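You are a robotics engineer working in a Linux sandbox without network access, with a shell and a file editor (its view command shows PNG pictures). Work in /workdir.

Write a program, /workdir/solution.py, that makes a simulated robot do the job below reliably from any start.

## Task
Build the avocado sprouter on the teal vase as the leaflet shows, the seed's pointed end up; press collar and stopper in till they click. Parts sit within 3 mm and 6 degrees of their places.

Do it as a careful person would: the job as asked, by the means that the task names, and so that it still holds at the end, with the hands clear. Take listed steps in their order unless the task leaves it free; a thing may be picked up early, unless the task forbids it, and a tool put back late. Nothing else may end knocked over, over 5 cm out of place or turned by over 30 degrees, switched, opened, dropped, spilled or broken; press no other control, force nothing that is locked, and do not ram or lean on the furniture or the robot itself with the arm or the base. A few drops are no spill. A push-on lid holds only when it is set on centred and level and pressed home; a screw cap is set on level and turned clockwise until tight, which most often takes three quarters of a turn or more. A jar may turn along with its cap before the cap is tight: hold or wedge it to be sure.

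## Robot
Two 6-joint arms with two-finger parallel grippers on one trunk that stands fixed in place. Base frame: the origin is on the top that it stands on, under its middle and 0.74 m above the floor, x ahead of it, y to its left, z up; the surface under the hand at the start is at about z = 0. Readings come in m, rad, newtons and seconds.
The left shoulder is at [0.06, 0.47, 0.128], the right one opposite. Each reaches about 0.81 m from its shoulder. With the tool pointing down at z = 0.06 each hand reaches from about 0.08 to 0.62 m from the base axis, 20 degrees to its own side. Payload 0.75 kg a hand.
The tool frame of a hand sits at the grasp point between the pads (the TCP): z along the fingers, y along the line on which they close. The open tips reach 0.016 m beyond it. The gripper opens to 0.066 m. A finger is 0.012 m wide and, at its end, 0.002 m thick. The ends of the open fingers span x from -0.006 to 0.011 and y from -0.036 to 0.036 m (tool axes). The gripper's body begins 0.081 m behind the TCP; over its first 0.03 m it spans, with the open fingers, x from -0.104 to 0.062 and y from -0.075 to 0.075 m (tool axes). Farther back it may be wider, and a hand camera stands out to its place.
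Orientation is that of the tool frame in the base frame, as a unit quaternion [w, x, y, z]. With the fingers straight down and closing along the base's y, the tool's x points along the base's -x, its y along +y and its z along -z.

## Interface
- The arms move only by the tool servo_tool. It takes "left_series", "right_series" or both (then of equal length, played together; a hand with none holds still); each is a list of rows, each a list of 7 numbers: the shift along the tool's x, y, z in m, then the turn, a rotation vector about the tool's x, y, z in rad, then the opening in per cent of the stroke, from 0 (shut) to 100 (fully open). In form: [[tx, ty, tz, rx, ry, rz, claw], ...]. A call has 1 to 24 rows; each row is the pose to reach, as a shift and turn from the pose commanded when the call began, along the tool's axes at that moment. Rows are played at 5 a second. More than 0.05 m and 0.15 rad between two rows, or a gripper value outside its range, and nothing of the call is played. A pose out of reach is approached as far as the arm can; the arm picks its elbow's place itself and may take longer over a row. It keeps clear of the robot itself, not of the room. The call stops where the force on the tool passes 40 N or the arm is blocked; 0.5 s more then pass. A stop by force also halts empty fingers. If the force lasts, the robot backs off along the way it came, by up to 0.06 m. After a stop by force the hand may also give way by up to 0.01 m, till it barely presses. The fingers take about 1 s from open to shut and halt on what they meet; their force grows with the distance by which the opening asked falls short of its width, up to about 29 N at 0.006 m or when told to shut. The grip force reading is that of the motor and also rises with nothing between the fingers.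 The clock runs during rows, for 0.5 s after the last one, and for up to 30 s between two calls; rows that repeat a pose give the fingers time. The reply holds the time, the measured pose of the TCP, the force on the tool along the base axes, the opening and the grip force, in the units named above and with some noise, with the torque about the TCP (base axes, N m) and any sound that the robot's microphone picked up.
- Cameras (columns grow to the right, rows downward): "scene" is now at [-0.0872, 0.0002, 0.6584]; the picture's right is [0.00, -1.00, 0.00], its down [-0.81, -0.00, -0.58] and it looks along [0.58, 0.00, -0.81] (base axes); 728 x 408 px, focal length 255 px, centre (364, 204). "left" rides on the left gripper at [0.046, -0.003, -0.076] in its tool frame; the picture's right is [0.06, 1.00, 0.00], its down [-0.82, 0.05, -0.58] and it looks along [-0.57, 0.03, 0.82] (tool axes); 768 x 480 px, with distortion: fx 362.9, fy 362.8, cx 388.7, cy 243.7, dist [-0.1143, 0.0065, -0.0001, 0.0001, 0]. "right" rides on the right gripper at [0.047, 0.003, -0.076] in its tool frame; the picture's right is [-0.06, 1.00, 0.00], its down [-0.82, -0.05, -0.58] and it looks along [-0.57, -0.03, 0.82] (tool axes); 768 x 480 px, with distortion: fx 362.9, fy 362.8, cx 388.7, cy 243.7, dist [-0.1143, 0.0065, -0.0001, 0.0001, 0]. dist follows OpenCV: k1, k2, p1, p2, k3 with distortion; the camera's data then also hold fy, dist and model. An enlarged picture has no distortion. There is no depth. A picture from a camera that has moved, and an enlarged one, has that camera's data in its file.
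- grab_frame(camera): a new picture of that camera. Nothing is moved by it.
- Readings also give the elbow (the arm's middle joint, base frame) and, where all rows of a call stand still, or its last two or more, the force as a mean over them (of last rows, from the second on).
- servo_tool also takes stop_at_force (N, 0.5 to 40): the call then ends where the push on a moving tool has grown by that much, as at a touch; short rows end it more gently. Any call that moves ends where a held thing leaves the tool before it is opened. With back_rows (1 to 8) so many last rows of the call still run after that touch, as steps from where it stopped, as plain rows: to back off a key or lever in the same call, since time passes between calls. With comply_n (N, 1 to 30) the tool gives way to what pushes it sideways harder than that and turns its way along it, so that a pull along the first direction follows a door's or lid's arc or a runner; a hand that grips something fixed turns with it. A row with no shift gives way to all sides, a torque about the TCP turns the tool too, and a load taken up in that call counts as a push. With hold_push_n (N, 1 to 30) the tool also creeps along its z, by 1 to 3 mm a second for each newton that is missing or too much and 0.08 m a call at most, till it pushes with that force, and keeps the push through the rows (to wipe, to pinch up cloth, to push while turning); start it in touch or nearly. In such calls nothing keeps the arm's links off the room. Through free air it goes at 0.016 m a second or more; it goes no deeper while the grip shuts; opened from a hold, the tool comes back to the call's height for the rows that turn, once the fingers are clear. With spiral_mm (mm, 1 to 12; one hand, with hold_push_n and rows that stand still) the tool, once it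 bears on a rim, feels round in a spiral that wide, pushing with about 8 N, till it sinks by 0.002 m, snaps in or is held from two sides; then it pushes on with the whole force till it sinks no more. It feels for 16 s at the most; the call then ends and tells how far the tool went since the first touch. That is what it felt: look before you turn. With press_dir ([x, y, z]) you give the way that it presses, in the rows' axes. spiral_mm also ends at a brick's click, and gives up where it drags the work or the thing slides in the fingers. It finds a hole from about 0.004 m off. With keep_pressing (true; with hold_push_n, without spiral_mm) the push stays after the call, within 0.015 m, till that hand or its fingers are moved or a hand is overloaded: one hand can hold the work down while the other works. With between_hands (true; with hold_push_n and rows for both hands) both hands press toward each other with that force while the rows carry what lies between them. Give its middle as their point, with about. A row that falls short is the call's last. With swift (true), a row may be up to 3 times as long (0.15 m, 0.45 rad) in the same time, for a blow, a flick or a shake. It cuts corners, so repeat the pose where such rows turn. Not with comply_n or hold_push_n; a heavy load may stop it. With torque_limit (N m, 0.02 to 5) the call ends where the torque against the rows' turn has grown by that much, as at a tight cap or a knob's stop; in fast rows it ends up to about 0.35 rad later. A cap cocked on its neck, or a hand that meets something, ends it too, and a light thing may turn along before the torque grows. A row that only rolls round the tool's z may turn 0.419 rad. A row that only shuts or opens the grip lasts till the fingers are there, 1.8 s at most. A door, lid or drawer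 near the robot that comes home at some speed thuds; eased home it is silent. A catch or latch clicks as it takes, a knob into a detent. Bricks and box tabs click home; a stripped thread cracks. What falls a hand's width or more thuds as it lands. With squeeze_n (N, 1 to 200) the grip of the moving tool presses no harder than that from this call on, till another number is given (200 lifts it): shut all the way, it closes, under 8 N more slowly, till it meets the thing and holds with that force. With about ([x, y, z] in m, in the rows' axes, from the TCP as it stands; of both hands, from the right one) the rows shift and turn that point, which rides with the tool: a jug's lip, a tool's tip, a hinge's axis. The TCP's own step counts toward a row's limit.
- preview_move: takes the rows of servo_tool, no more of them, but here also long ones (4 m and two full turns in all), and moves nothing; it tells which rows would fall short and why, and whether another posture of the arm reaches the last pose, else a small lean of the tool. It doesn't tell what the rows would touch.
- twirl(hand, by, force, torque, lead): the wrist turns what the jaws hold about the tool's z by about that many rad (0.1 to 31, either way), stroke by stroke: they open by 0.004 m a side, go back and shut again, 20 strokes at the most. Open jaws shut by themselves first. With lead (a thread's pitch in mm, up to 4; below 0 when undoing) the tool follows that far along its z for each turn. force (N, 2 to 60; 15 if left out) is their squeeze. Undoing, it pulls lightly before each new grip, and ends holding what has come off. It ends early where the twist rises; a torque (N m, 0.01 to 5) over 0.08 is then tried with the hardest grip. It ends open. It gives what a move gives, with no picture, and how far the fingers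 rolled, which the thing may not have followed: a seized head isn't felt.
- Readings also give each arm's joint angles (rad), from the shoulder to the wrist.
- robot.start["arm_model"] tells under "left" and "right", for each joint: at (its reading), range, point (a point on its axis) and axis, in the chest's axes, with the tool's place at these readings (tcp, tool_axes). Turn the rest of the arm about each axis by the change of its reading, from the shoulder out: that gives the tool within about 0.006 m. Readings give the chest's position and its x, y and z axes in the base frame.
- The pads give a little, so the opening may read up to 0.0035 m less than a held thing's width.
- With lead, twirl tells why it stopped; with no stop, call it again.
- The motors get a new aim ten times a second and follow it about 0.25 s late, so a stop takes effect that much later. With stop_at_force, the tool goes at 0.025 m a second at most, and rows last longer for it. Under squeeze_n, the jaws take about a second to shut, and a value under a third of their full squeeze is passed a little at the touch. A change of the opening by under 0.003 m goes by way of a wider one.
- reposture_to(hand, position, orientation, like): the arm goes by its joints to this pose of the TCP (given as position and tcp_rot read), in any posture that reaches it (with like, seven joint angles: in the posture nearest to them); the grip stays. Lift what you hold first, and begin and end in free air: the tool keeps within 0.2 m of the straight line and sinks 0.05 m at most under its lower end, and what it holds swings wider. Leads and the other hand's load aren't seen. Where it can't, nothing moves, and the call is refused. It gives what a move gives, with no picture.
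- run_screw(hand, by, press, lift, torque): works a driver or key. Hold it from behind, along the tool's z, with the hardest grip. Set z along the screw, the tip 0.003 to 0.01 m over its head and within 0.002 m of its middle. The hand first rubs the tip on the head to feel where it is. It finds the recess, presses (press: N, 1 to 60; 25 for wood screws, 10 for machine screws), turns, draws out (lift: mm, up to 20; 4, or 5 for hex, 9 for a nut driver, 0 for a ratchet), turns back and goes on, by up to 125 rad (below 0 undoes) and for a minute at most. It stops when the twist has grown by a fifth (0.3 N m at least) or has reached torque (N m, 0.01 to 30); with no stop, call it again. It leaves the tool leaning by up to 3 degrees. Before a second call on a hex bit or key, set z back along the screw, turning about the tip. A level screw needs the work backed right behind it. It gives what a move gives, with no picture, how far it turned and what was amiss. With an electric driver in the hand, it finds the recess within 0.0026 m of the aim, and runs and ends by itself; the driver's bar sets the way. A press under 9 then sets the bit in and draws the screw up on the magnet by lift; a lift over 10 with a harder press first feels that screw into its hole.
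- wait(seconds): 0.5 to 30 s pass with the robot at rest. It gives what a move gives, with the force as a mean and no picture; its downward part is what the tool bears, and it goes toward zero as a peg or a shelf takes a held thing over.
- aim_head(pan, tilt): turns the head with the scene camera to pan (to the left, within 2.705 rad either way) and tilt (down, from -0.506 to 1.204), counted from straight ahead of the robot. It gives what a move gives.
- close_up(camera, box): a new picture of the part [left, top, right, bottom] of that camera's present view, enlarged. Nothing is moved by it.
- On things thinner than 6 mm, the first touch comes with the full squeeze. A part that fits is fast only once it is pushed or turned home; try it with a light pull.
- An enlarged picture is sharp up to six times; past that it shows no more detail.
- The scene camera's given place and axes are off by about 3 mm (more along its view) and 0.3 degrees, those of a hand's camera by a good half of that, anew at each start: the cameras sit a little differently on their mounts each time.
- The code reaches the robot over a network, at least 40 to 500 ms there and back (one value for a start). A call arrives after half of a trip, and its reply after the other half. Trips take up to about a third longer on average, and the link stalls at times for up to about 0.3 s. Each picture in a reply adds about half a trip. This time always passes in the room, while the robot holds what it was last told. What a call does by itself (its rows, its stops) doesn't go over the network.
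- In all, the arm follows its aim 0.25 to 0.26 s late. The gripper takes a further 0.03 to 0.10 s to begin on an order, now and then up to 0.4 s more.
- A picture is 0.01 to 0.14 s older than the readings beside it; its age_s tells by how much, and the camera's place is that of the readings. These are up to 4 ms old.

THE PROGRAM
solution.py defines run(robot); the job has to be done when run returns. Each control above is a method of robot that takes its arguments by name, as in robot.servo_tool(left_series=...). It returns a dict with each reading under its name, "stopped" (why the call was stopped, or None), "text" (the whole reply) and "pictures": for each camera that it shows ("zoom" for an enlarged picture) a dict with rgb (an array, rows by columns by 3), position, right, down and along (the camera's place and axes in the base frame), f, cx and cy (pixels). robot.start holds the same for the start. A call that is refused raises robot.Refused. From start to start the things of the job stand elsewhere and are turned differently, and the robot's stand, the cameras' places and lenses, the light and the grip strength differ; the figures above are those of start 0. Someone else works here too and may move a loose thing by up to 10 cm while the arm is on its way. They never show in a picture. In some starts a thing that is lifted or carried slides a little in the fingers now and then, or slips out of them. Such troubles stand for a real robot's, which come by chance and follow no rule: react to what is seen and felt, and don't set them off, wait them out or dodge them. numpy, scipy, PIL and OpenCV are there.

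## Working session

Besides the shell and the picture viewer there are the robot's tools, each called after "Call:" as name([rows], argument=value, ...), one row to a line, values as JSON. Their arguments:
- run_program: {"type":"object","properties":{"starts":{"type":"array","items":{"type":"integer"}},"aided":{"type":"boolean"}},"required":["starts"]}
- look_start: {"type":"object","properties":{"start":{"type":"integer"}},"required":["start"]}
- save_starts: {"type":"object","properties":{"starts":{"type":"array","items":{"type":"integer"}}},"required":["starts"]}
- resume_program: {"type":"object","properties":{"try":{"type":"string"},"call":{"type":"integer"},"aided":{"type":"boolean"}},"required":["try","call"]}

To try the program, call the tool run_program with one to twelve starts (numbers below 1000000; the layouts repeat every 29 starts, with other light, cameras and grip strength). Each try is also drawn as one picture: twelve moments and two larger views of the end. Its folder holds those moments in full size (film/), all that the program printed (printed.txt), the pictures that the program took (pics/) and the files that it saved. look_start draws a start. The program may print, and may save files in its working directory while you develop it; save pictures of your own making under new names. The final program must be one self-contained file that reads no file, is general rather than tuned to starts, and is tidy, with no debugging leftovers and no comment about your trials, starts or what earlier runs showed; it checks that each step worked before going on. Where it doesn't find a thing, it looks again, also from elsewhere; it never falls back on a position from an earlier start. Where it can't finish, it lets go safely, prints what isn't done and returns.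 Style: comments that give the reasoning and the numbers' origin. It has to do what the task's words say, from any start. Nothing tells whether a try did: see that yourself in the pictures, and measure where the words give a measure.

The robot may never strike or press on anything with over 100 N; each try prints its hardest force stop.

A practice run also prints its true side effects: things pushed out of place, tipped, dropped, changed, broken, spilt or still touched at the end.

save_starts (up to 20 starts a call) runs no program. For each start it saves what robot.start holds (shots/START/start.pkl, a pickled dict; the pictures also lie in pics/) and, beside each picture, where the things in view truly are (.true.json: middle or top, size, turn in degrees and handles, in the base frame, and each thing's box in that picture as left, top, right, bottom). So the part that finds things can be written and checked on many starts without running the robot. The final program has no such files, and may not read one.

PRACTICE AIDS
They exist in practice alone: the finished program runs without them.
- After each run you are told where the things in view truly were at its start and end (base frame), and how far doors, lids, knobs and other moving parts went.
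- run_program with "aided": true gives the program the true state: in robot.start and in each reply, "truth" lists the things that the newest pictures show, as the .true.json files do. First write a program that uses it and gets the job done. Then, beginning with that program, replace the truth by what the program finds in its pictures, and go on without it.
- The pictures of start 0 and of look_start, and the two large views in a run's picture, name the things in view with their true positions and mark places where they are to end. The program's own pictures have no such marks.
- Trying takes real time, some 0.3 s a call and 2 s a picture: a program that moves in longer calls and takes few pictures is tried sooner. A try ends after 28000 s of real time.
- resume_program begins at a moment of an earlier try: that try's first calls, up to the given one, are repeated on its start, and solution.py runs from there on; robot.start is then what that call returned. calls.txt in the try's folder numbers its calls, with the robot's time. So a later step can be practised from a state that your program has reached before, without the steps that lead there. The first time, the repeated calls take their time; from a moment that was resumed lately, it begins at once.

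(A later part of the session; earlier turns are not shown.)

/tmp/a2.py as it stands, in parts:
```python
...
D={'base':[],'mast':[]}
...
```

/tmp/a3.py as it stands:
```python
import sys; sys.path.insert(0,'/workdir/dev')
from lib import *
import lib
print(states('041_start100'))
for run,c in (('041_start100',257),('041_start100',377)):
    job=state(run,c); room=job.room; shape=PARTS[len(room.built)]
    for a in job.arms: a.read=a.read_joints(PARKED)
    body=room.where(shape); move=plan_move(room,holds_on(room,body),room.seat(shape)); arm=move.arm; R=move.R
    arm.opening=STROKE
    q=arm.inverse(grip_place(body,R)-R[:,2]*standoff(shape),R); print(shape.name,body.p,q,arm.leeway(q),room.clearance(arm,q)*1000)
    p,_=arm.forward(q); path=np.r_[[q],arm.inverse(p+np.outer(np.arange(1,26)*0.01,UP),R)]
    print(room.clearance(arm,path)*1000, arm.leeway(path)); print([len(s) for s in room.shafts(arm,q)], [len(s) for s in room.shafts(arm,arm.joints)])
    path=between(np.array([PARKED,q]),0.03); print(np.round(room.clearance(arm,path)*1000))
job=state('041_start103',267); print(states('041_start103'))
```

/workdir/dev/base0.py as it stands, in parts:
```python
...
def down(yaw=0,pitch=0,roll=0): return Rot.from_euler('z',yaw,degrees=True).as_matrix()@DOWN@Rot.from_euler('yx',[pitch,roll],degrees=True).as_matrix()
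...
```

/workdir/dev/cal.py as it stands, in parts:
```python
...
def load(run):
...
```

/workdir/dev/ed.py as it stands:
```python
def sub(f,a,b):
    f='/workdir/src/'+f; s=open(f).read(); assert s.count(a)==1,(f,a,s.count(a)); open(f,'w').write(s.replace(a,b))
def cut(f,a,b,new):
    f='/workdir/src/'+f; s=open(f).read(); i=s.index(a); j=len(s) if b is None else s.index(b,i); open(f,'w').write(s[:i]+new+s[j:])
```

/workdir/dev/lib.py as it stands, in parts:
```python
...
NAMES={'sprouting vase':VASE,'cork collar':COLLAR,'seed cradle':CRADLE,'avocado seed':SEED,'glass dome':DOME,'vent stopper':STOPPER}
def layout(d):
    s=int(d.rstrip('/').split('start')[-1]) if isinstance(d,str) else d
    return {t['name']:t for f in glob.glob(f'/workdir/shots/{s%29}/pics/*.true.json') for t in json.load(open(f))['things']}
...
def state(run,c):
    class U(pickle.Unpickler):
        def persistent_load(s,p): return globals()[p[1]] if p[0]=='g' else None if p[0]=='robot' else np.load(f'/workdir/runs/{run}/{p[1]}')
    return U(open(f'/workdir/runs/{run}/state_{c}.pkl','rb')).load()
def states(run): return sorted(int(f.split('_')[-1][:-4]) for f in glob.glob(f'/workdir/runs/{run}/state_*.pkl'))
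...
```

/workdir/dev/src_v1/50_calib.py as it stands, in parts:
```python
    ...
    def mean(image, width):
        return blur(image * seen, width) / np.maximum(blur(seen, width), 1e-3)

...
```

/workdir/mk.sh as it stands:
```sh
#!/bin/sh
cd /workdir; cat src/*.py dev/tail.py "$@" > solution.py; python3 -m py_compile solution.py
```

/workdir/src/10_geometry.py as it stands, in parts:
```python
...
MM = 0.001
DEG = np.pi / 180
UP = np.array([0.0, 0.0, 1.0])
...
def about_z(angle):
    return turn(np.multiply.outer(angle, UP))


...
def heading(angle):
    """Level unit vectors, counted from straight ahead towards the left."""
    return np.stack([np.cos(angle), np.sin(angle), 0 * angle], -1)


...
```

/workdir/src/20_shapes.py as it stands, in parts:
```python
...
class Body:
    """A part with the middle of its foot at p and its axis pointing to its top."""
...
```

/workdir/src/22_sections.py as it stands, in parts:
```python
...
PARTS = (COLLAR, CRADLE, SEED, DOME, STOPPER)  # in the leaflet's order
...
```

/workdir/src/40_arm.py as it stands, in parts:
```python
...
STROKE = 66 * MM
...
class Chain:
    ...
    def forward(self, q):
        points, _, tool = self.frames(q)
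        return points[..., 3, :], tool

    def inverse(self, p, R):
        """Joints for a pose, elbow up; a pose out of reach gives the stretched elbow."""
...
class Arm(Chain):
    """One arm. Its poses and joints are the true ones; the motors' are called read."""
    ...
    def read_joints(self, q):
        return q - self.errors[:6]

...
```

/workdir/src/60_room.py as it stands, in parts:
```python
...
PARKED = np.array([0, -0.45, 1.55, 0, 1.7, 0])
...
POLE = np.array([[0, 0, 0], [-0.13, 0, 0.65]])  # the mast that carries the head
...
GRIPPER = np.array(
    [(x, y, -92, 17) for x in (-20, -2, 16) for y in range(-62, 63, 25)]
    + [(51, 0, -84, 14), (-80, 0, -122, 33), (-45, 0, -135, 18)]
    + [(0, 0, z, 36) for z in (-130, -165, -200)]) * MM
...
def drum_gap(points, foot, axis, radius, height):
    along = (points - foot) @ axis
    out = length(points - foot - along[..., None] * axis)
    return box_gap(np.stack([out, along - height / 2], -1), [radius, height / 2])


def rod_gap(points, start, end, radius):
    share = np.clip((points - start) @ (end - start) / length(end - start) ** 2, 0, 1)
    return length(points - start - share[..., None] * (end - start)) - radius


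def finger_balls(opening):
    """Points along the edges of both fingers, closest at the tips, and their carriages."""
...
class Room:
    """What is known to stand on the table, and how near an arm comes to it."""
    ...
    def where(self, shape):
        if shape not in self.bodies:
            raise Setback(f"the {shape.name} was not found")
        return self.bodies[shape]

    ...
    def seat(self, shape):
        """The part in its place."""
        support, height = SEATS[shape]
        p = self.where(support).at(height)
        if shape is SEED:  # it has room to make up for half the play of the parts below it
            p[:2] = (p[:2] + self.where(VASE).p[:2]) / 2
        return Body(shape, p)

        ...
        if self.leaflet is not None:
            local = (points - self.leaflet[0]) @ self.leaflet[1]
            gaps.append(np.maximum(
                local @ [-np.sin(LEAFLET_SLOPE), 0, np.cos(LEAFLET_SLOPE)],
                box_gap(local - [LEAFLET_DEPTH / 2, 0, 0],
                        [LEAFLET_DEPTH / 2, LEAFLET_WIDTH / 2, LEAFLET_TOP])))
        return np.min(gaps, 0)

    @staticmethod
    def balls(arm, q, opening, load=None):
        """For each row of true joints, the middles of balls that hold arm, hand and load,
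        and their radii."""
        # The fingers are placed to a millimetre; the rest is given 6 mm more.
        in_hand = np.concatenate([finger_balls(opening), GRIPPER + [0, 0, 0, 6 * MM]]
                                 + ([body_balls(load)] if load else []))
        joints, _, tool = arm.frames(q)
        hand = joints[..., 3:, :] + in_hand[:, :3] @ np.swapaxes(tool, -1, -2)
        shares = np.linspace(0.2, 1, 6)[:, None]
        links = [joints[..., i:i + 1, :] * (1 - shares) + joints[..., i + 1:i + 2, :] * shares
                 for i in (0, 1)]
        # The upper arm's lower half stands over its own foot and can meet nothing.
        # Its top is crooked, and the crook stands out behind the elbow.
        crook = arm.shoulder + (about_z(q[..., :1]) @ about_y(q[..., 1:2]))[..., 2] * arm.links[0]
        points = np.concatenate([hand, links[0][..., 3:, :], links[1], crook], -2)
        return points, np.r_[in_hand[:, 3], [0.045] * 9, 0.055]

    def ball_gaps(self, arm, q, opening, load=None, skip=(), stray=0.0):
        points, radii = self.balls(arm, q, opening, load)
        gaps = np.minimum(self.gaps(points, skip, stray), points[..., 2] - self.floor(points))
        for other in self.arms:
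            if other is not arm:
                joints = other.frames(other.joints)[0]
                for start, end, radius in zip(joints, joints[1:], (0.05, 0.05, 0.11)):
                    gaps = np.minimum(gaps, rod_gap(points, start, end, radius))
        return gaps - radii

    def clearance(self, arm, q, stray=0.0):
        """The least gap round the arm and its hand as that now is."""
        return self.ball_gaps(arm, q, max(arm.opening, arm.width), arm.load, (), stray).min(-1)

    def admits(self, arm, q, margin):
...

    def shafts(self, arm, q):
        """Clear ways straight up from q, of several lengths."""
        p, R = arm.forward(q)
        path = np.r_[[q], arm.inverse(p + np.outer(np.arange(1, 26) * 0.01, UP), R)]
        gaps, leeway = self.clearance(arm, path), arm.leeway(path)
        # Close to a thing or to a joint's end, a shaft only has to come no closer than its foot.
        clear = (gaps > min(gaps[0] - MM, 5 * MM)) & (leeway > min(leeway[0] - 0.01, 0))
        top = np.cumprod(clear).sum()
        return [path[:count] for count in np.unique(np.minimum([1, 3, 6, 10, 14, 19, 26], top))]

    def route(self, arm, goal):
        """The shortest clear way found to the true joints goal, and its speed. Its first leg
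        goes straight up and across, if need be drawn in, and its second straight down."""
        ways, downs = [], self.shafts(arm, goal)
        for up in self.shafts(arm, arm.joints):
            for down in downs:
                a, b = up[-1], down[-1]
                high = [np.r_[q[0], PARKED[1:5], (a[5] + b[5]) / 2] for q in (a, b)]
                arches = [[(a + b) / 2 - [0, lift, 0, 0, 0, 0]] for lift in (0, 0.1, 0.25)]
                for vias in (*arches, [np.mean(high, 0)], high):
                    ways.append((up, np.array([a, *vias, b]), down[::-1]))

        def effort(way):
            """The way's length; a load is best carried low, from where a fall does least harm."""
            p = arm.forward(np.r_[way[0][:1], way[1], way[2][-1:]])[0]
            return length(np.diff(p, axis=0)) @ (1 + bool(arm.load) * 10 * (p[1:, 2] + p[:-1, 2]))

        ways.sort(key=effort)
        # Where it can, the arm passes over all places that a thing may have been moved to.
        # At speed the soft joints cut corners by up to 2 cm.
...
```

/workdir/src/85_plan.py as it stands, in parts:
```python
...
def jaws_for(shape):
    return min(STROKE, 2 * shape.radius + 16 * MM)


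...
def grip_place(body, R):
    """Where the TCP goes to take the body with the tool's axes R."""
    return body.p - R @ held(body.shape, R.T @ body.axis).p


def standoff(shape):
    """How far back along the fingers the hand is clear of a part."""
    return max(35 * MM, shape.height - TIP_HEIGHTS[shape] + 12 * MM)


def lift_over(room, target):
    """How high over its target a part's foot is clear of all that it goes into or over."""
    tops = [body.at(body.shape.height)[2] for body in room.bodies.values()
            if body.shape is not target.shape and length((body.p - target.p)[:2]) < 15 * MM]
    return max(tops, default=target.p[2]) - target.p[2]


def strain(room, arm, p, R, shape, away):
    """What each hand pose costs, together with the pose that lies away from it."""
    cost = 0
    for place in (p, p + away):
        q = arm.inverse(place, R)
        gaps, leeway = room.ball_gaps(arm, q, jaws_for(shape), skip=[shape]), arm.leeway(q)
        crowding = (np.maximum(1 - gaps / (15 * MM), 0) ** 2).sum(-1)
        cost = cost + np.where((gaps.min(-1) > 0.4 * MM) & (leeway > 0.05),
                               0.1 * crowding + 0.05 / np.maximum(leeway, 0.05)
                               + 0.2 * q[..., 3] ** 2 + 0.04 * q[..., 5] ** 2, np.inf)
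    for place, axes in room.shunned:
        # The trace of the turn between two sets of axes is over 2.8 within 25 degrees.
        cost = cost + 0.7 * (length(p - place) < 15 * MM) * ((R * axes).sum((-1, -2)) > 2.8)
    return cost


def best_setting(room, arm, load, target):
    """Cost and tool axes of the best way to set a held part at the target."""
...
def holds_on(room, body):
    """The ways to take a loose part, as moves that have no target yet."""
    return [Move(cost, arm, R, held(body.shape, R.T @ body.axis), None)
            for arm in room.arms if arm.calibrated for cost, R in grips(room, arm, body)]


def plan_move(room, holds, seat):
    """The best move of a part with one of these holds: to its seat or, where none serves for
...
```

```bash
cd /workdir && sed -i "s/,257)/,255)/; s/,377)/,375)/" /tmp/a3.py && python3 /tmp/a3.py
```

```text
[43, 66, 90, 109, 121, 131, 163, 173, 182, 198, 221, 242, 255, 266, 276, 286, 296, 306, 316, 344, 363, 375, 385, 394, 420, 443, 454]
dome [ 0.07 -0.26 -0.  ] [ 1.51 -0.29  2.29 -0.    1.24 -0.06] 0.6165470262129245 10.703738206735695
[ 10.7    6.38   2.5   -0.93  -3.96  -6.57  -8.8  -10.66 -12.15 -13.3  -14.1  -14.58 -14.73 -14.57 -14.11 -13.33 -12.25 -10.87  -9.19  -7.19  -4.89  -2.26   0.7    4.01   7.69  11.75] [ 0.62  0.64  0.66  0.69  0.69  0.66  0.62  0.59  0.55  0.52  0.48  0.45  0.41  0.38  0.35  0.32  0.28  0.25  0.22  0.18  0.15  0.12  0.08  0.05  0.02 -0.02]
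[1, 2] [1, 3, 6, 10]
[68. 74. 81. 87. 83. 80. 76. 73. 69. 66. 62. 59. 56. 53. 50. 47. 44. 42. 39. 36. 34. 32. 29. 27. 25. 23. 22. 20. 18. 17. 16. 14. 13. 12. 11. 10. 10.  9.  9.  8.  8.  8.  7.  7.  8.  8.  8.  8.  9.
  9. 10. 11.]
stopper [-0.02 -0.08 -0.  ] [ 1.91  0.19  1.92 -0.24  0.95 -1.89] 0.6870164373990166 9.907006598198965
[ 9.91  8.56  7.24  5.95  4.7   3.49  2.31  1.18  0.09 -0.95 -1.95 -2.89 -3.77 -4.6  -5.37 -6.08 -6.72 -7.29 -7.79 -8.23 -8.58 -8.86 -9.07 -9.19 -9.24 -9.21] [0.69 0.69 0.69 0.69 0.69 0.69 0.69 0.69 0.69 0.69 0.69 0.69 0.69 0.69 0.69 0.66 0.63 0.6  0.57 0.53 0.5  0.47 0.43 0.4  0.36 0.32]
[1, 3, 4] [1, 3, 6, 10]
[ 68.  73.  80.  86.  84.  81.  78.  75.  72.  70.  68.  66.  64.  62.  61.  60.  58.  58.  57.  56.  56.  56.  56.  56.  57.  58.  58.  59.  60.  62.  63.  65.  67.  68.  70.  73.  75.  77.  80.
  82.  85.  88.  90.  93.  96.  86.  76.  66.  58.  50.  44.  40.  37.  36.  25.  12.  -0.  -9. -13. -16. -22. -22. -15.  -4.  10.]Traceback (most recent call last):
  File "/tmp/a3.py", line 14, in <module>
    job=state('041_start103',267); print(states('041_start103'))
  File "/workdir/dev/lib.py", line 27, in state
    return U(open(f'/workdir/runs/{run}/state_{c}.pkl','rb')).load()
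             ~~~~^^^^^^^^^^^^^^^^^^^^^^^^^^^^^^^^^^^^^^^^^^^
FileNotFoundError: [Errno 2] No such file or directory: '/workdir/runs/041_start103/state_267.pkl'
```

```bash
cd /workdir && cat >> /tmp/a2.py <<'EOF'
print('----')
balls=np.r_[finger_balls(STROKE),GRIPPER]
for kind,foot in (('base',np.array([0.06,-0.47,0])),('mast',np.zeros(3))):
    P=np.array([p+balls[:,:3]@R.T for p,R,_ in D[kind]])
    def gap(x):
        return (np.minimum(drum_gap(P,foot,UP,x[0],x[1]),rod_gap(P,*POLE,x[2]))-balls[:,3]).min(1)
    r=min((minimize(lambda x:np.mean(gap(x)**2)*1e6,x0,method='Nelder-Mead') for x0 in ([0.11,0.08,.03],[0.06,0.05,.03])),key=lambda r:r.fun)
    g=gap(r.x)*1000; print(kind,np.round(r.x*1000),np.sqrt(r.fun),np.percentile(g,[0,2,10,50,90,98,100]))
EOF
python3 /tmp/a2.py | sed -n '/----/,$p'; for s in 87 88 100; do echo == $s; grep -a -e 'found' -e Setback runs/041_start$s/log.txt | grep -a -e cradle -e collar -e Setb | head -8 | cut -c1-120; done; grep -a -h -A0 '^  load' runs/041_start8[79]/log.txt | cut -c1-70 | head -50
```

```text
----
base [108.  95. -13.] 6.010550451691087 [-21.46 -12.58  -7.45  -0.09   6.57  13.76  18.95]
mast [50. 66. 19.] 7.73854255851084 [-31.64 -14.39  -8.78  -1.28  10.45  16.37  19.37]
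== 87
  found cradle [-0.01 -0.    1.  ] | mine [ 440.9 -216.8    9.6] 0.6
  found collar [-0.02 -0.01  1.  ] | mine [214.9   8.5  11.1] 1.2
[90] Setback: the cradle is no longer where it was
  found cradle [ 0. -0.  1.] | mine [ 471.1 -265.8    9.3] 0.2
== 88
  found cradle [ 0.   -0.01  1.  ] | mine [  52.9 -303.7    9.1] 0.3
  found collar [-0.01 -0.    1.  ] | mine [ 239.5 -132.6   15.9] 0.4
[91] Setback: the cradle is no longer where it was
  found cradle [ 0. -0.  1.] | mine [ 125.6 -284.5    9.1] 0.2
== 100
  found cradle [0.02 0.   1.  ] | mine [324.7  16.7   9. ] 0.9
  found collar [ 0.02 -0.01  1.  ] | mine [ 214.2 -209.8   15.6] 1.2
[76] Setback: the collar is no longer where it was
  found cradle [0.01 0.   1.  ] | mine [331.4  16.7   9.1] 0.4
  found collar [-0.01  0.    1.  ] | mine [190.3  -2.   10.7] 0.3
[257] Setback: no clear way for the right arm
[267] Setback: no clear way for the right arm
[277] Setback: no clear way for the right arm
  load [-1.3  0.5  0.1] [-0.  -0.6  0. ] 0.82 0.0567 | mine [218.4   5
--
  load [-0.1  0.   0.1] [ 0.   0.1 -0. ] 0.9 0.0567 | mine [341.1  59.
--
  load [-0.  -0.  -0.1] [ 0.1  0.8 -0. ] 0.92 0.0567 | mine [332.5  73
--
  load [-0.2  0.7  0.2] [-0. -0.  0.] 0.9 0.0454 | mine [ 472.3 -265.6
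--
  load [-0.   0.   0.1] [-0.1  0.   0. ] 0.91 0.0454 | mine [331.   76
--
  load [ 0.  0. -0.] [ 0.  0. -0.] 0.93 0.0454 | mine [332.7  71.  141
--
  load [0.5 0.7 0.1] [ 0.2 -0.1 -0.1] 0.93 0.0313 | mine [ 149.2 -234.
--
  load [0.2 0.1 0.2] [ 0.1 -0.6 -0.1] 0.99 0.0313 | mine [331.9  74.5 
--
  load [ 0.1  0.  -0.2] [ 0.1 -0.2 -0. ] 0.94 0.0313 | mine [332.   69
--
  load [-0.2  0.8 -0.1] [ 0.1 -0.1 -0. ] 0.62 0.0527 | mine [ 242.  -3
--
  load [0. 0. 0.] [-0.  0.  0.] 0.63 0.0527 | mine [119.2 -58.7  63.3]
--
  load [-1.1  0.5 -0.1] [ 0.  -0.1 -0. ] 0.59 0.0543 | mine [122.1 -62
--
  load [-0.1 -0.   0.1] [-0.1  0.2  0. ] 0.59 0.0543 | mine [329.4  79
--
  load [0. 0. 0.] [ 0.1 -0.1 -0. ] 0.61 0.0543 | mine [333.5  69.8 182
--
  load [0.6 0.8 0.2] [-0.9  0.2  1. ] 0.96 0.0242 | mine [202.3 -84.5 
--
  load [-0.1  0.1  0.2] [-0.1 -0.2  0.1] 0.94 0.0242 | mine [139.8  82
--
  load [-1.1  0.3 -0.1] [ 0.4 -0.1 -0.1] 0.86 0.0244 | mine [140.6  82
--
  load [-0.1  0.   0.1] [-0.  -0.1 -0. ] 0.81 0.0244 | mine [340.9  60
--
  load [-0.  -0.   0.1] [ 0.  -0.1 -0. ] 0.81 0.0244 | mine [332.6  72
--
  load [ 0.5  0.1 -0.4] [-0.  -0.1  0. ] 0.81 0.0558 | mine [ 257.2 -2
--
  load [ 0.1 -0.  -0.2] [ 0.1  0.3 -0. ] 0.79 0.0558 | mine [208.7  84
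--
  load [ 0.1 -0.  -0.1] [-0.1 -0.1  0. ] 0.88 0.0558 | mine [206.8  75
--
  load [-1.   1.2  0.1] [ 0.3  0.4 -0. ] 0.9 0.0455 | mine [188.9 -33.
--
  load [-0.1  0.   0.1] [-0.1 -0.2  0. ] 0.89 0.0455 | mine [211.3  62
--
  load [ 0.1 -0.  -0. ] [ 0.1  0.3 -0. ] 0.89 0.0455 | mine [207.6  78
--
```

```bash
cd /workdir && cat > /tmp/e2.py <<'EOF'
import sys; sys.path.insert(0,'/workdir/dev')
from ed import *
cut('60_room.py','    def shafts(self, arm, q):','    def route(self','''    @staticmethod
    def guard_gap(arm, q):
        """How far the hand is from the zones round its arm's foot and the mast's, which the
        robot keeps it out of. They go by the readings, and are mapped to about a centimetre
        with preview_move."""
        p, R = arm.nominal.forward(arm.read_joints(q))
        balls = np.r_[finger_balls(STROKE), GRIPPER]
        points = p[..., None, :] + balls[:, :3] @ np.swapaxes(R, -1, -2)
        return (np.minimum(drum_gap(points, arm.nominal.shoulder * [1, 1, 0], UP, 0.108, 0.095),
                           drum_gap(points, POLE[0], UP, 0.05, 0.066)) - balls[:, 3]).min(-1)

    def shafts(self, arm, q):
        """Clear straight ways up from q, of several lengths. Where there are not 10 cm to
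        rise, they go back along the fingers or aslant."""
        (p, R), runs = arm.forward(q), []
        for way in (UP, -R[:, 2], *(UP + 0.6 * heading(np.arange(6) * np.pi / 3))):
            path = np.r_[[q], arm.inverse(p + np.outer(np.arange(1, 26) * 0.01, way), R)]
            gaps, leeway = self.clearance(arm, path), arm.leeway(path)
            # Close to a thing or to a joint's end, a shaft only has to come no closer.
            clear = (gaps > min(gaps[0] - MM, 5 * MM)) & (leeway > min(leeway[0] - 0.01, 0))
            runs.append(path[:np.cumprod(clear).sum()])
        run = max(runs, key=lambda run: min(len(run), 10))
        return [run[:count] for count in np.unique(np.minimum([1, 3, 6, 10, 14, 19, 26], len(run)))]

''')
sub('60_room.py','''Its first leg
        goes straight up and across, if need be drawn in, and its second straight down."""''','''Its first leg
        goes up and across, if need be drawn in, and its second comes down."""''')
sub('85_plan.py','''        crowding = (np.maximum(1 - gaps / (15 * MM), 0) ** 2).sum(-1)
''','''        crowding = (np.maximum(1 - gaps / (15 * MM), 0) ** 2).sum(-1) \\
            + 15 * np.maximum(1 - room.guard_gap(arm, q) / (20 * MM), 0) ** 2
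''')
EOF
python3 /tmp/e2.py && cat dev/pl.py && cat > /tmp/a4.py <<'EOF'
import sys; sys.path.insert(0,'/workdir/dev')
from lib import *
for run,c in (('041_start100',255),('041_start100',375),('041_start103',163),('038_start59',88)):
    c=max(s for s in states(run) if s<=c+2)
    job=state(run,c); room=job.room; shape=PARTS[len(room.built)]
    for a in job.arms: a.read=a.read_joints(PARKED)
    t=time.time(); body=room.where(shape); move=plan_move(room,holds_on(room,body),room.seat(shape)); arm=move.arm; R=move.R
    arm.opening=STROKE; p=grip_place(body,R)
    q=arm.inverse(p-R[:,2]*standoff(shape),R); print(shape.name,body.p,q,round(move.cost,2),move.target.p,'guard',room.guard_gap(arm,arm.inverse(p,R))*1000,[len(s) for s in room.shafts(arm,q)],[np.shape(x) for x in room.route(arm,q)],time.time()-t)
EOF
python3 /tmp/a4.py
```

```text
exec(open('/workdir/dev/lib.py').read())
def log(*a,**k): pass
class Rb: pass
rb=Rb(); rb.start=pickle.load(open('shots/3/start.pkl','rb'))
for s in map(int,sys.argv[1:]) if sys.argv[1:] else range(29):
    arms=[Arm(rb,'left'),Arm(rb,'right')]
    for a in arms: a.read=PARKED.copy(); a.calibrated=True
    room=Room(arms); L=layout(s); t0=time.time()
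    for n,sh in NAMES.items():
        t=L[n]; ax=UP if t['tilt']<45 else -UP if t['tilt']>135 else heading(np.random.rand()*6.28)
        room.bodies[sh]=Body(sh,np.array(t['centre'])-ax*sh.height/2,ax)
    t=L['sprouter leaflet']; R=about_z((t['yaw']+90)*DEG); room.leaflet=(np.array(t['centre'])*[1,1,0]-R[:,0]*.1,R)
    out=[]
    for sh in PARTS:
        for k in range(4):
            seat=room.seat(sh)
            try: m=plan_move(room,holds_on(room,room.bodies[sh]),seat)
            except Setback as e: out.append(sh.name+' FAIL'); break
            R2=best_setting(room,m.arm,m.load,m.target)[1]; q=m.arm.inverse(m.target.middle-R2@m.load.middle,R2); q0=m.arm.inverse(grip_place(room.bodies[sh],m.R),m.R)
            out.append(f"{sh.name[:3]}{'' if m.target is seat else '>tbl' if m.target.axis[2] else '>side'} {m.arm.side[0]} {m.cost:.1f} p{np.arcsin(R2[2,0])/-DEG:.0f} e{min(q[2],q0[2]):.2f} w{min(q[4],q0[4]):.2f}")
            tg=m.target
            room.bodies[sh]=tg
            if m.target is seat: break
        room.bodies[sh]=seat
    print(s,' | '.join(out),f'{time.time()-t0:.0f}s')
dome [ 0.07 -0.26 -0.  ] [ 1.51 -0.29  2.29 -0.    1.24 -0.06] 1.78 [0.12 0.   0.  ] guard 71.8369450782469 [1, 3, 6, 10, 14, 19, 24] [(4, 6), (10, 6), ()] 7.696796655654907
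stopper [-0.02 -0.08 -0.  ] [ 1.91  0.19  1.92 -0.24  0.95 -1.89] 2.9 [0.12 0.   0.  ] guard 17.143369656969874 [1, 3, 6, 10, 14, 19, 26] [(4, 6), (26, 6), ()] 19.48764181137085
dome [ 0.17 -0.38 -0.  ] [ 0.47 -0.42  2.42  0.13  1.42 -2.71] 2.0 [0.16 0.05 0.13] guard 6.825642642196133 [1, 3, 6, 10, 14, 19, 20] [(4, 6), (1, 6), ()] 0.8414626121520996
cradle [ 0.06 -0.31 -0.  ] [ 1.57 -0.25  2.46 -0.    1.16  0.  ] 2.41 [ 0.12 -0.06  0.  ] guard 25.23347991699869 [1, 3, 6, 10, 14, 19, 25] [(4, 6), (14, 6), ()] 5.900689363479614
```

```bash
cd /workdir && sed -i 's/+ 15 \* np.maximum(1 - room.guard_gap/+ 30 * np.maximum(1 - room.guard_gap/' src/85_plan.py && cat > dev/pl.py <<'EOF'
exec(open('/workdir/dev/lib.py').read())
def log(*a,**k): pass
class Rb: pass
rb=Rb(); rb.start=pickle.load(open('shots/3/start.pkl','rb'))
for s in map(int,sys.argv[1:]) if sys.argv[1:] else range(29):
    arms=[Arm(rb,'left'),Arm(rb,'right')]
    for a in arms: a.read=PARKED.copy(); a.calibrated=True
    room=Room(arms); L=layout(s); t0=time.time()
    for n,sh in NAMES.items():
        t=L[n]; ax=UP if t['tilt']<45 else -UP if t['tilt']>135 else heading(np.random.rand()*6.28)
        room.bodies[sh]=Body(sh,np.array(t['centre'])-ax*sh.height/2,ax)
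    t=L['sprouter leaflet']; R=about_z((t['yaw']+90)*DEG); room.leaflet=(np.array(t['centre'])*[1,1,0]-R[:,0]*.1,R)
    t=L['sprouter parts tray']; room.tray=(np.array(t['centre'])*[1,1,0],about_z((t['yaw']+90)*DEG))
    out=[]
    def rt(arm,q):
        try: r=room.route(arm,q); arm.read=q; return '' if r[2]>.1 else '~'
        except Setback: arm.read=q; return ' NOWAY'
    for sh in PARTS:
        for k in range(4):
            seat=room.seat(sh)
            try: m=plan_move(room,holds_on(room,room.bodies[sh]),seat)
            except Setback as e: out.append(sh.name+' FAIL'); break
            a=m.arm; R2=best_setting(room,a,m.load,m.target)[1]; p2=m.target.middle-R2@m.load.middle; p=grip_place(room.bodies[sh],m.R)
            g=min(room.guard_gap(a,a.inverse(p,m.R)),room.guard_gap(a,a.inverse(p2,R2)))*1000
            a.opening=STROKE; w=rt(a,a.inverse(p-m.R[:,2]*standoff(sh),m.R))
            del room.bodies[sh]; a.load=m.load; a.opening=a.width=2*sh.radius; a.read=a.inverse(p+0.02*UP,m.R)
            w+=rt(a,a.inverse(p2+UP*(lift_over(room,m.target)+0.018),R2)); a.load=None; room.bodies[sh]=m.target
            a.opening=a.width=jaws_for(sh); a.read=a.inverse(p2-R2[:,2]*standoff(sh),R2); w+=rt(a,PARKED.copy())
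            out.append(f"{sh.name[:3]}{'' if m.target is seat else '>tbl' if m.target.axis[2] else '>side'} {a.side[0]} {m.cost:.1f} p{np.arcsin(R2[2,0])/-DEG:.0f}"+(f' g{g:.0f}' if g<20 else '')+w)
            if m.target is seat: break
        room.bodies[sh]=seat
    print(s,' | '.join(out),f'{time.time()-t0:.0f}s',flush=True)
EOF
export OMP_NUM_THREADS=1 OPENBLAS_NUM_THREADS=1; (python3 dev/pl.py $(seq 0 2 28) > /tmp/p0.txt &  python3 dev/pl.py $(seq 1 2 27) > /tmp/p1.txt; wait); sort -n /tmp/p0.txt /tmp/p1.txt
```

```text
0 col l 0.6 p10 | cra r 1.1 p25 | see r 1.4 p25 | dom>tbl r 1.7 p3 | dom l 0.3 p18 | sto>tbl r 4.1 p48 | sto l 0.7 p18 27s
1 col l 0.9 p25 | cra r 2.3 p25 g17 | see l 0.7 p10 | dom>tbl r 1.6 p10 | dom l 0.3 p10 | sto>tbl r 2.1 p10 | sto l 0.7 p18 31s
2 col r 0.9 p18 | cra l 0.7 p10 | see r 0.8 p18 | dom r 1.0 p25 | sto l 1.1 p25 11s
3 col r 1.3 p18 | cra l 0.8 p18 | see r 1.7 p25 g19 | dom l 0.3 p18 | sto l 0.8 p10 10s
4 col>tbl r 2.0 p10 | col l 0.6 p10 | cra>tbl r 2.0 p3 | cra l 0.6 p10 | see l 0.6 p18 | dom>tbl r 1.6 p10 | dom l 0.3 p10 | sto>tbl r 2.2 p10 | sto l 0.7 p10 45s
5 col r 1.1 p25 | cra r 0.8 p25 | see r 1.2 p25 | dom l 0.3 p18 | sto l 1.0 p25 10s
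6 col r 0.8 p18 | cra r 1.0 p18 | see r 1.0 p18 | dom l 0.3 p10 | sto>tbl r 6.8 p55 g16 | sto l 0.8 p18 g17 22s
7 col r 0.8 p18 | cra l 0.8 p3 | see l 0.6 p18 | dom r 1.1 p25 | sto l 1.0 p25 12s
8 col r 1.2 p25 | cra r 1.3 p25 | see r 1.3 p25 | dom>tbl r 1.6 p10 | dom l 0.3 p10 | sto l 0.8 p18 21s
9 col r 1.3 p25 | cra r 1.3 p25 | see l 0.7 p10 | dom l 0.4 p18 | sto>tbl r 2.1 p10 | sto l 0.7 p10 21s
10 col l 0.7 p10 | cra r 0.7 p10 | see r 0.7 p10 | dom r 0.6 p10 | sto r 1.1 p18 13s
11 col l 0.6 p10 | cra r 0.8 p18 | see r 0.8 p18 | dom l 0.6 p25 | sto r 1.2 p25 12s
12 col l 1.0 p18 | cra l 0.6 p10 | see r 1.0 p18 | dom l 0.4 p18 | sto r 1.7 p25 12s
13 col>tbl r 2.1 p10 | col l 0.6 p10 | cra l 0.6 p10 | see>tbl r 2.0 p10 | see l 0.6 p10 | dom>tbl r 1.8 p-5 | dom l 0.3 p10 | sto>tbl r 2.9 p-13 g18~ NOWAY | sto l 0.7 p10 g19 81s
14 col r 1.0 p25 | cra l 0.6 p18 | see r 1.4 p25 | dom l 0.4 p18 | sto>tbl r 2.3 p3 | sto l 0.7 p18 22s
15 col r 1.4 p25 | cra l 0.6 p10 | see l 0.7 p18 | dom l 0.7 p25 | sto>tbl r 2.1 p10 | sto l 0.8 p18 19s
16 col r 0.8 p10 | cra r 0.7 p10 | see r 0.7 p10 | dom>tbl r 2.0 p-5 | dom l 0.3 p10 | sto r 1.2 p18 22s
17 col l 0.9 p18 | cra r 1.4 p25 | see l 1.1 p25 | dom>tbl r 1.6 p10 | dom l 0.3 p10 | sto>tbl r 2.1 p3 | sto l 0.7 p18 29s
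18 col l 1.1 p25 | cra>tbl r 1.9 p10 | cra l 0.6 p10 | see l 0.7 p18 | dom>tbl r 1.6 p10 | dom l 0.3 p10 | sto l 0.8 p25 25s
19 col r 0.8 p10 | cra r 0.8 p10 | see r 0.8 p18 | dom l 0.3 p10 | sto>side r 10.6 p48 | sto>tbl r 5.1 p55 g14 | sto l 0.7 p18 28s
20 col l 0.6 p10 | cra r 0.7 p10 | see l 0.6 p18 | dom r 0.7 p18 | sto r 0.9 p18 10s
21 col r 0.9 p18 | cra l 0.7 p18 | see r 0.8 p18 | dom r 0.7 p25 | sto r 1.4 p25 9s
22 col r 0.9 p18 | cra l 0.6 p18 | see r 1.0 p25 | dom r 1.0 p25 | sto r 1.9 p25 9s
23 col>tbl r 2.1 p3 | col l 0.6 p10 | cra l 0.7 p3 | see l 0.8 p25 | dom>tbl r 1.6 p10 | dom l 0.3 p10 | sto l 0.8 p18 25s
24 col r 1.3 p25 | cra r 1.3 p25 | see l 0.6 p18 | dom l 0.5 p25 | sto>tbl r 2.1 p3 | sto l 0.7 p18 20s
25 col l 0.7 p10 | cra l 1.0 p18 | see>tbl r 2.0 p3 | see l 0.6 p10 | dom>tbl r 1.6 p10 | dom l 0.3 p10 | sto l 0.8 p18 29s
26 col>tbl r 2.1 p10 g19 | col l 0.7 p10 g19 | cra l 0.6 p10 | see l 0.6 p18 | dom l 0.3 p10 | sto>tbl r 2.0 p3 | sto l 0.7 p18 27s
27 col r 1.1 p18 | cra r 1.3 p25 | see r 1.0 p25 | dom l 0.3 p10 | sto>tbl r 2.1 p10 | sto l 0.8 p18 20s
28 col l 0.7 p10 | cra l 0.7 p18 | see l 0.6 p10 | dom>tbl r 1.6 p10 | dom l 0.3 p10 | sto>tbl r 2.2 p3 | sto l 0.7 p10 32s
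```

```bash
cd /workdir && sed -e "s/except Setback: arm.read=q; return ' NOWAY'/except Setback: print('a',arm.joints,[len(x) for x in room.shafts(arm,arm.joints)],room.clearance(arm,room.shafts(arm,arm.joints)[-1])*1000,'b',q,[len(x) for x in room.shafts(arm,q)],room.clearance(arm,room.shafts(arm,q)[-1])*1000); arm.read=q; return ' NOWAY'/" dev/pl.py > /tmp/pl2.py && python3 /tmp/pl2.py 13
```

```text
a [ 1.89  0.22  1.93 -0.25  0.9  -1.89] [1, 3, 6, 10, 14, 19, 26] [ 5.02  5.8   6.61  7.44  8.3   9.19 10.1  11.04 12.   12.99 13.99 15.02 16.07 17.13 18.21 19.31 20.43 21.56 22.71 23.87 25.05 26.24 27.44 28.66 29.88 31.12] b [1.38 0.65 1.24 0.12 1.44 0.57] [1, 3, 6, 10, 14, 19] [18.   24.48 24.48 24.48 24.48 25.   27.02 28.03 29.85 33.03 37.4  42.76 48.94 55.77 63.13 70.9  79.01 87.39 95.99]
13 col>tbl r 2.1 p10 | col l 0.6 p10 | cra l 0.6 p10 | see>tbl r 2.0 p10 | see l 0.6 p10 | dom>tbl r 1.8 p-5 | dom l 0.3 p10 | sto>tbl r 2.9 p-13 g18~ NOWAY | sto l 0.7 p10 g19 67s
```

```bash
cd /workdir && cat > /tmp/e3.py <<'EOF'
import sys; sys.path.insert(0,'/workdir/dev')
from ed import *
sub('60_room.py','''                arches = [[(a + b) / 2 - [0, lift, 0, 0, 0, 0]] for lift in (0, 0.1, 0.25)]
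                for vias in (*arches, [np.mean(high, 0)], high):
                    ways.append((up, np.array([a, *vias, b]), down[::-1]))
''','''                arches = [[(a + b) / 2 + [0, -lift, fold, 0, 0, 0]]
                          for lift, fold in ((0, 0), (0.1, 0), (0.25, 0), (0.25, 0.25), (0.5, 0.4))]
                ways += [(up, np.array([a, *vias, b]), down[::-1])
                         for vias in (*arches, [np.mean(high, 0)], high) if arm.leeway(vias[0]) > 0]
''')
EOF
python3 /tmp/e3.py; python3 /tmp/pl2.py 13; ./mk.sh
```

```text
13 col>tbl r 2.1 p10 | col l 0.6 p10 | cra l 0.6 p10 | see>tbl r 2.0 p10 | see l 0.6 p10 | dom>tbl r 1.8 p-5 | dom l 0.3 p10 | sto>tbl r 2.9 p-13 g18~~ | sto l 0.7 p10 g19 92s
```

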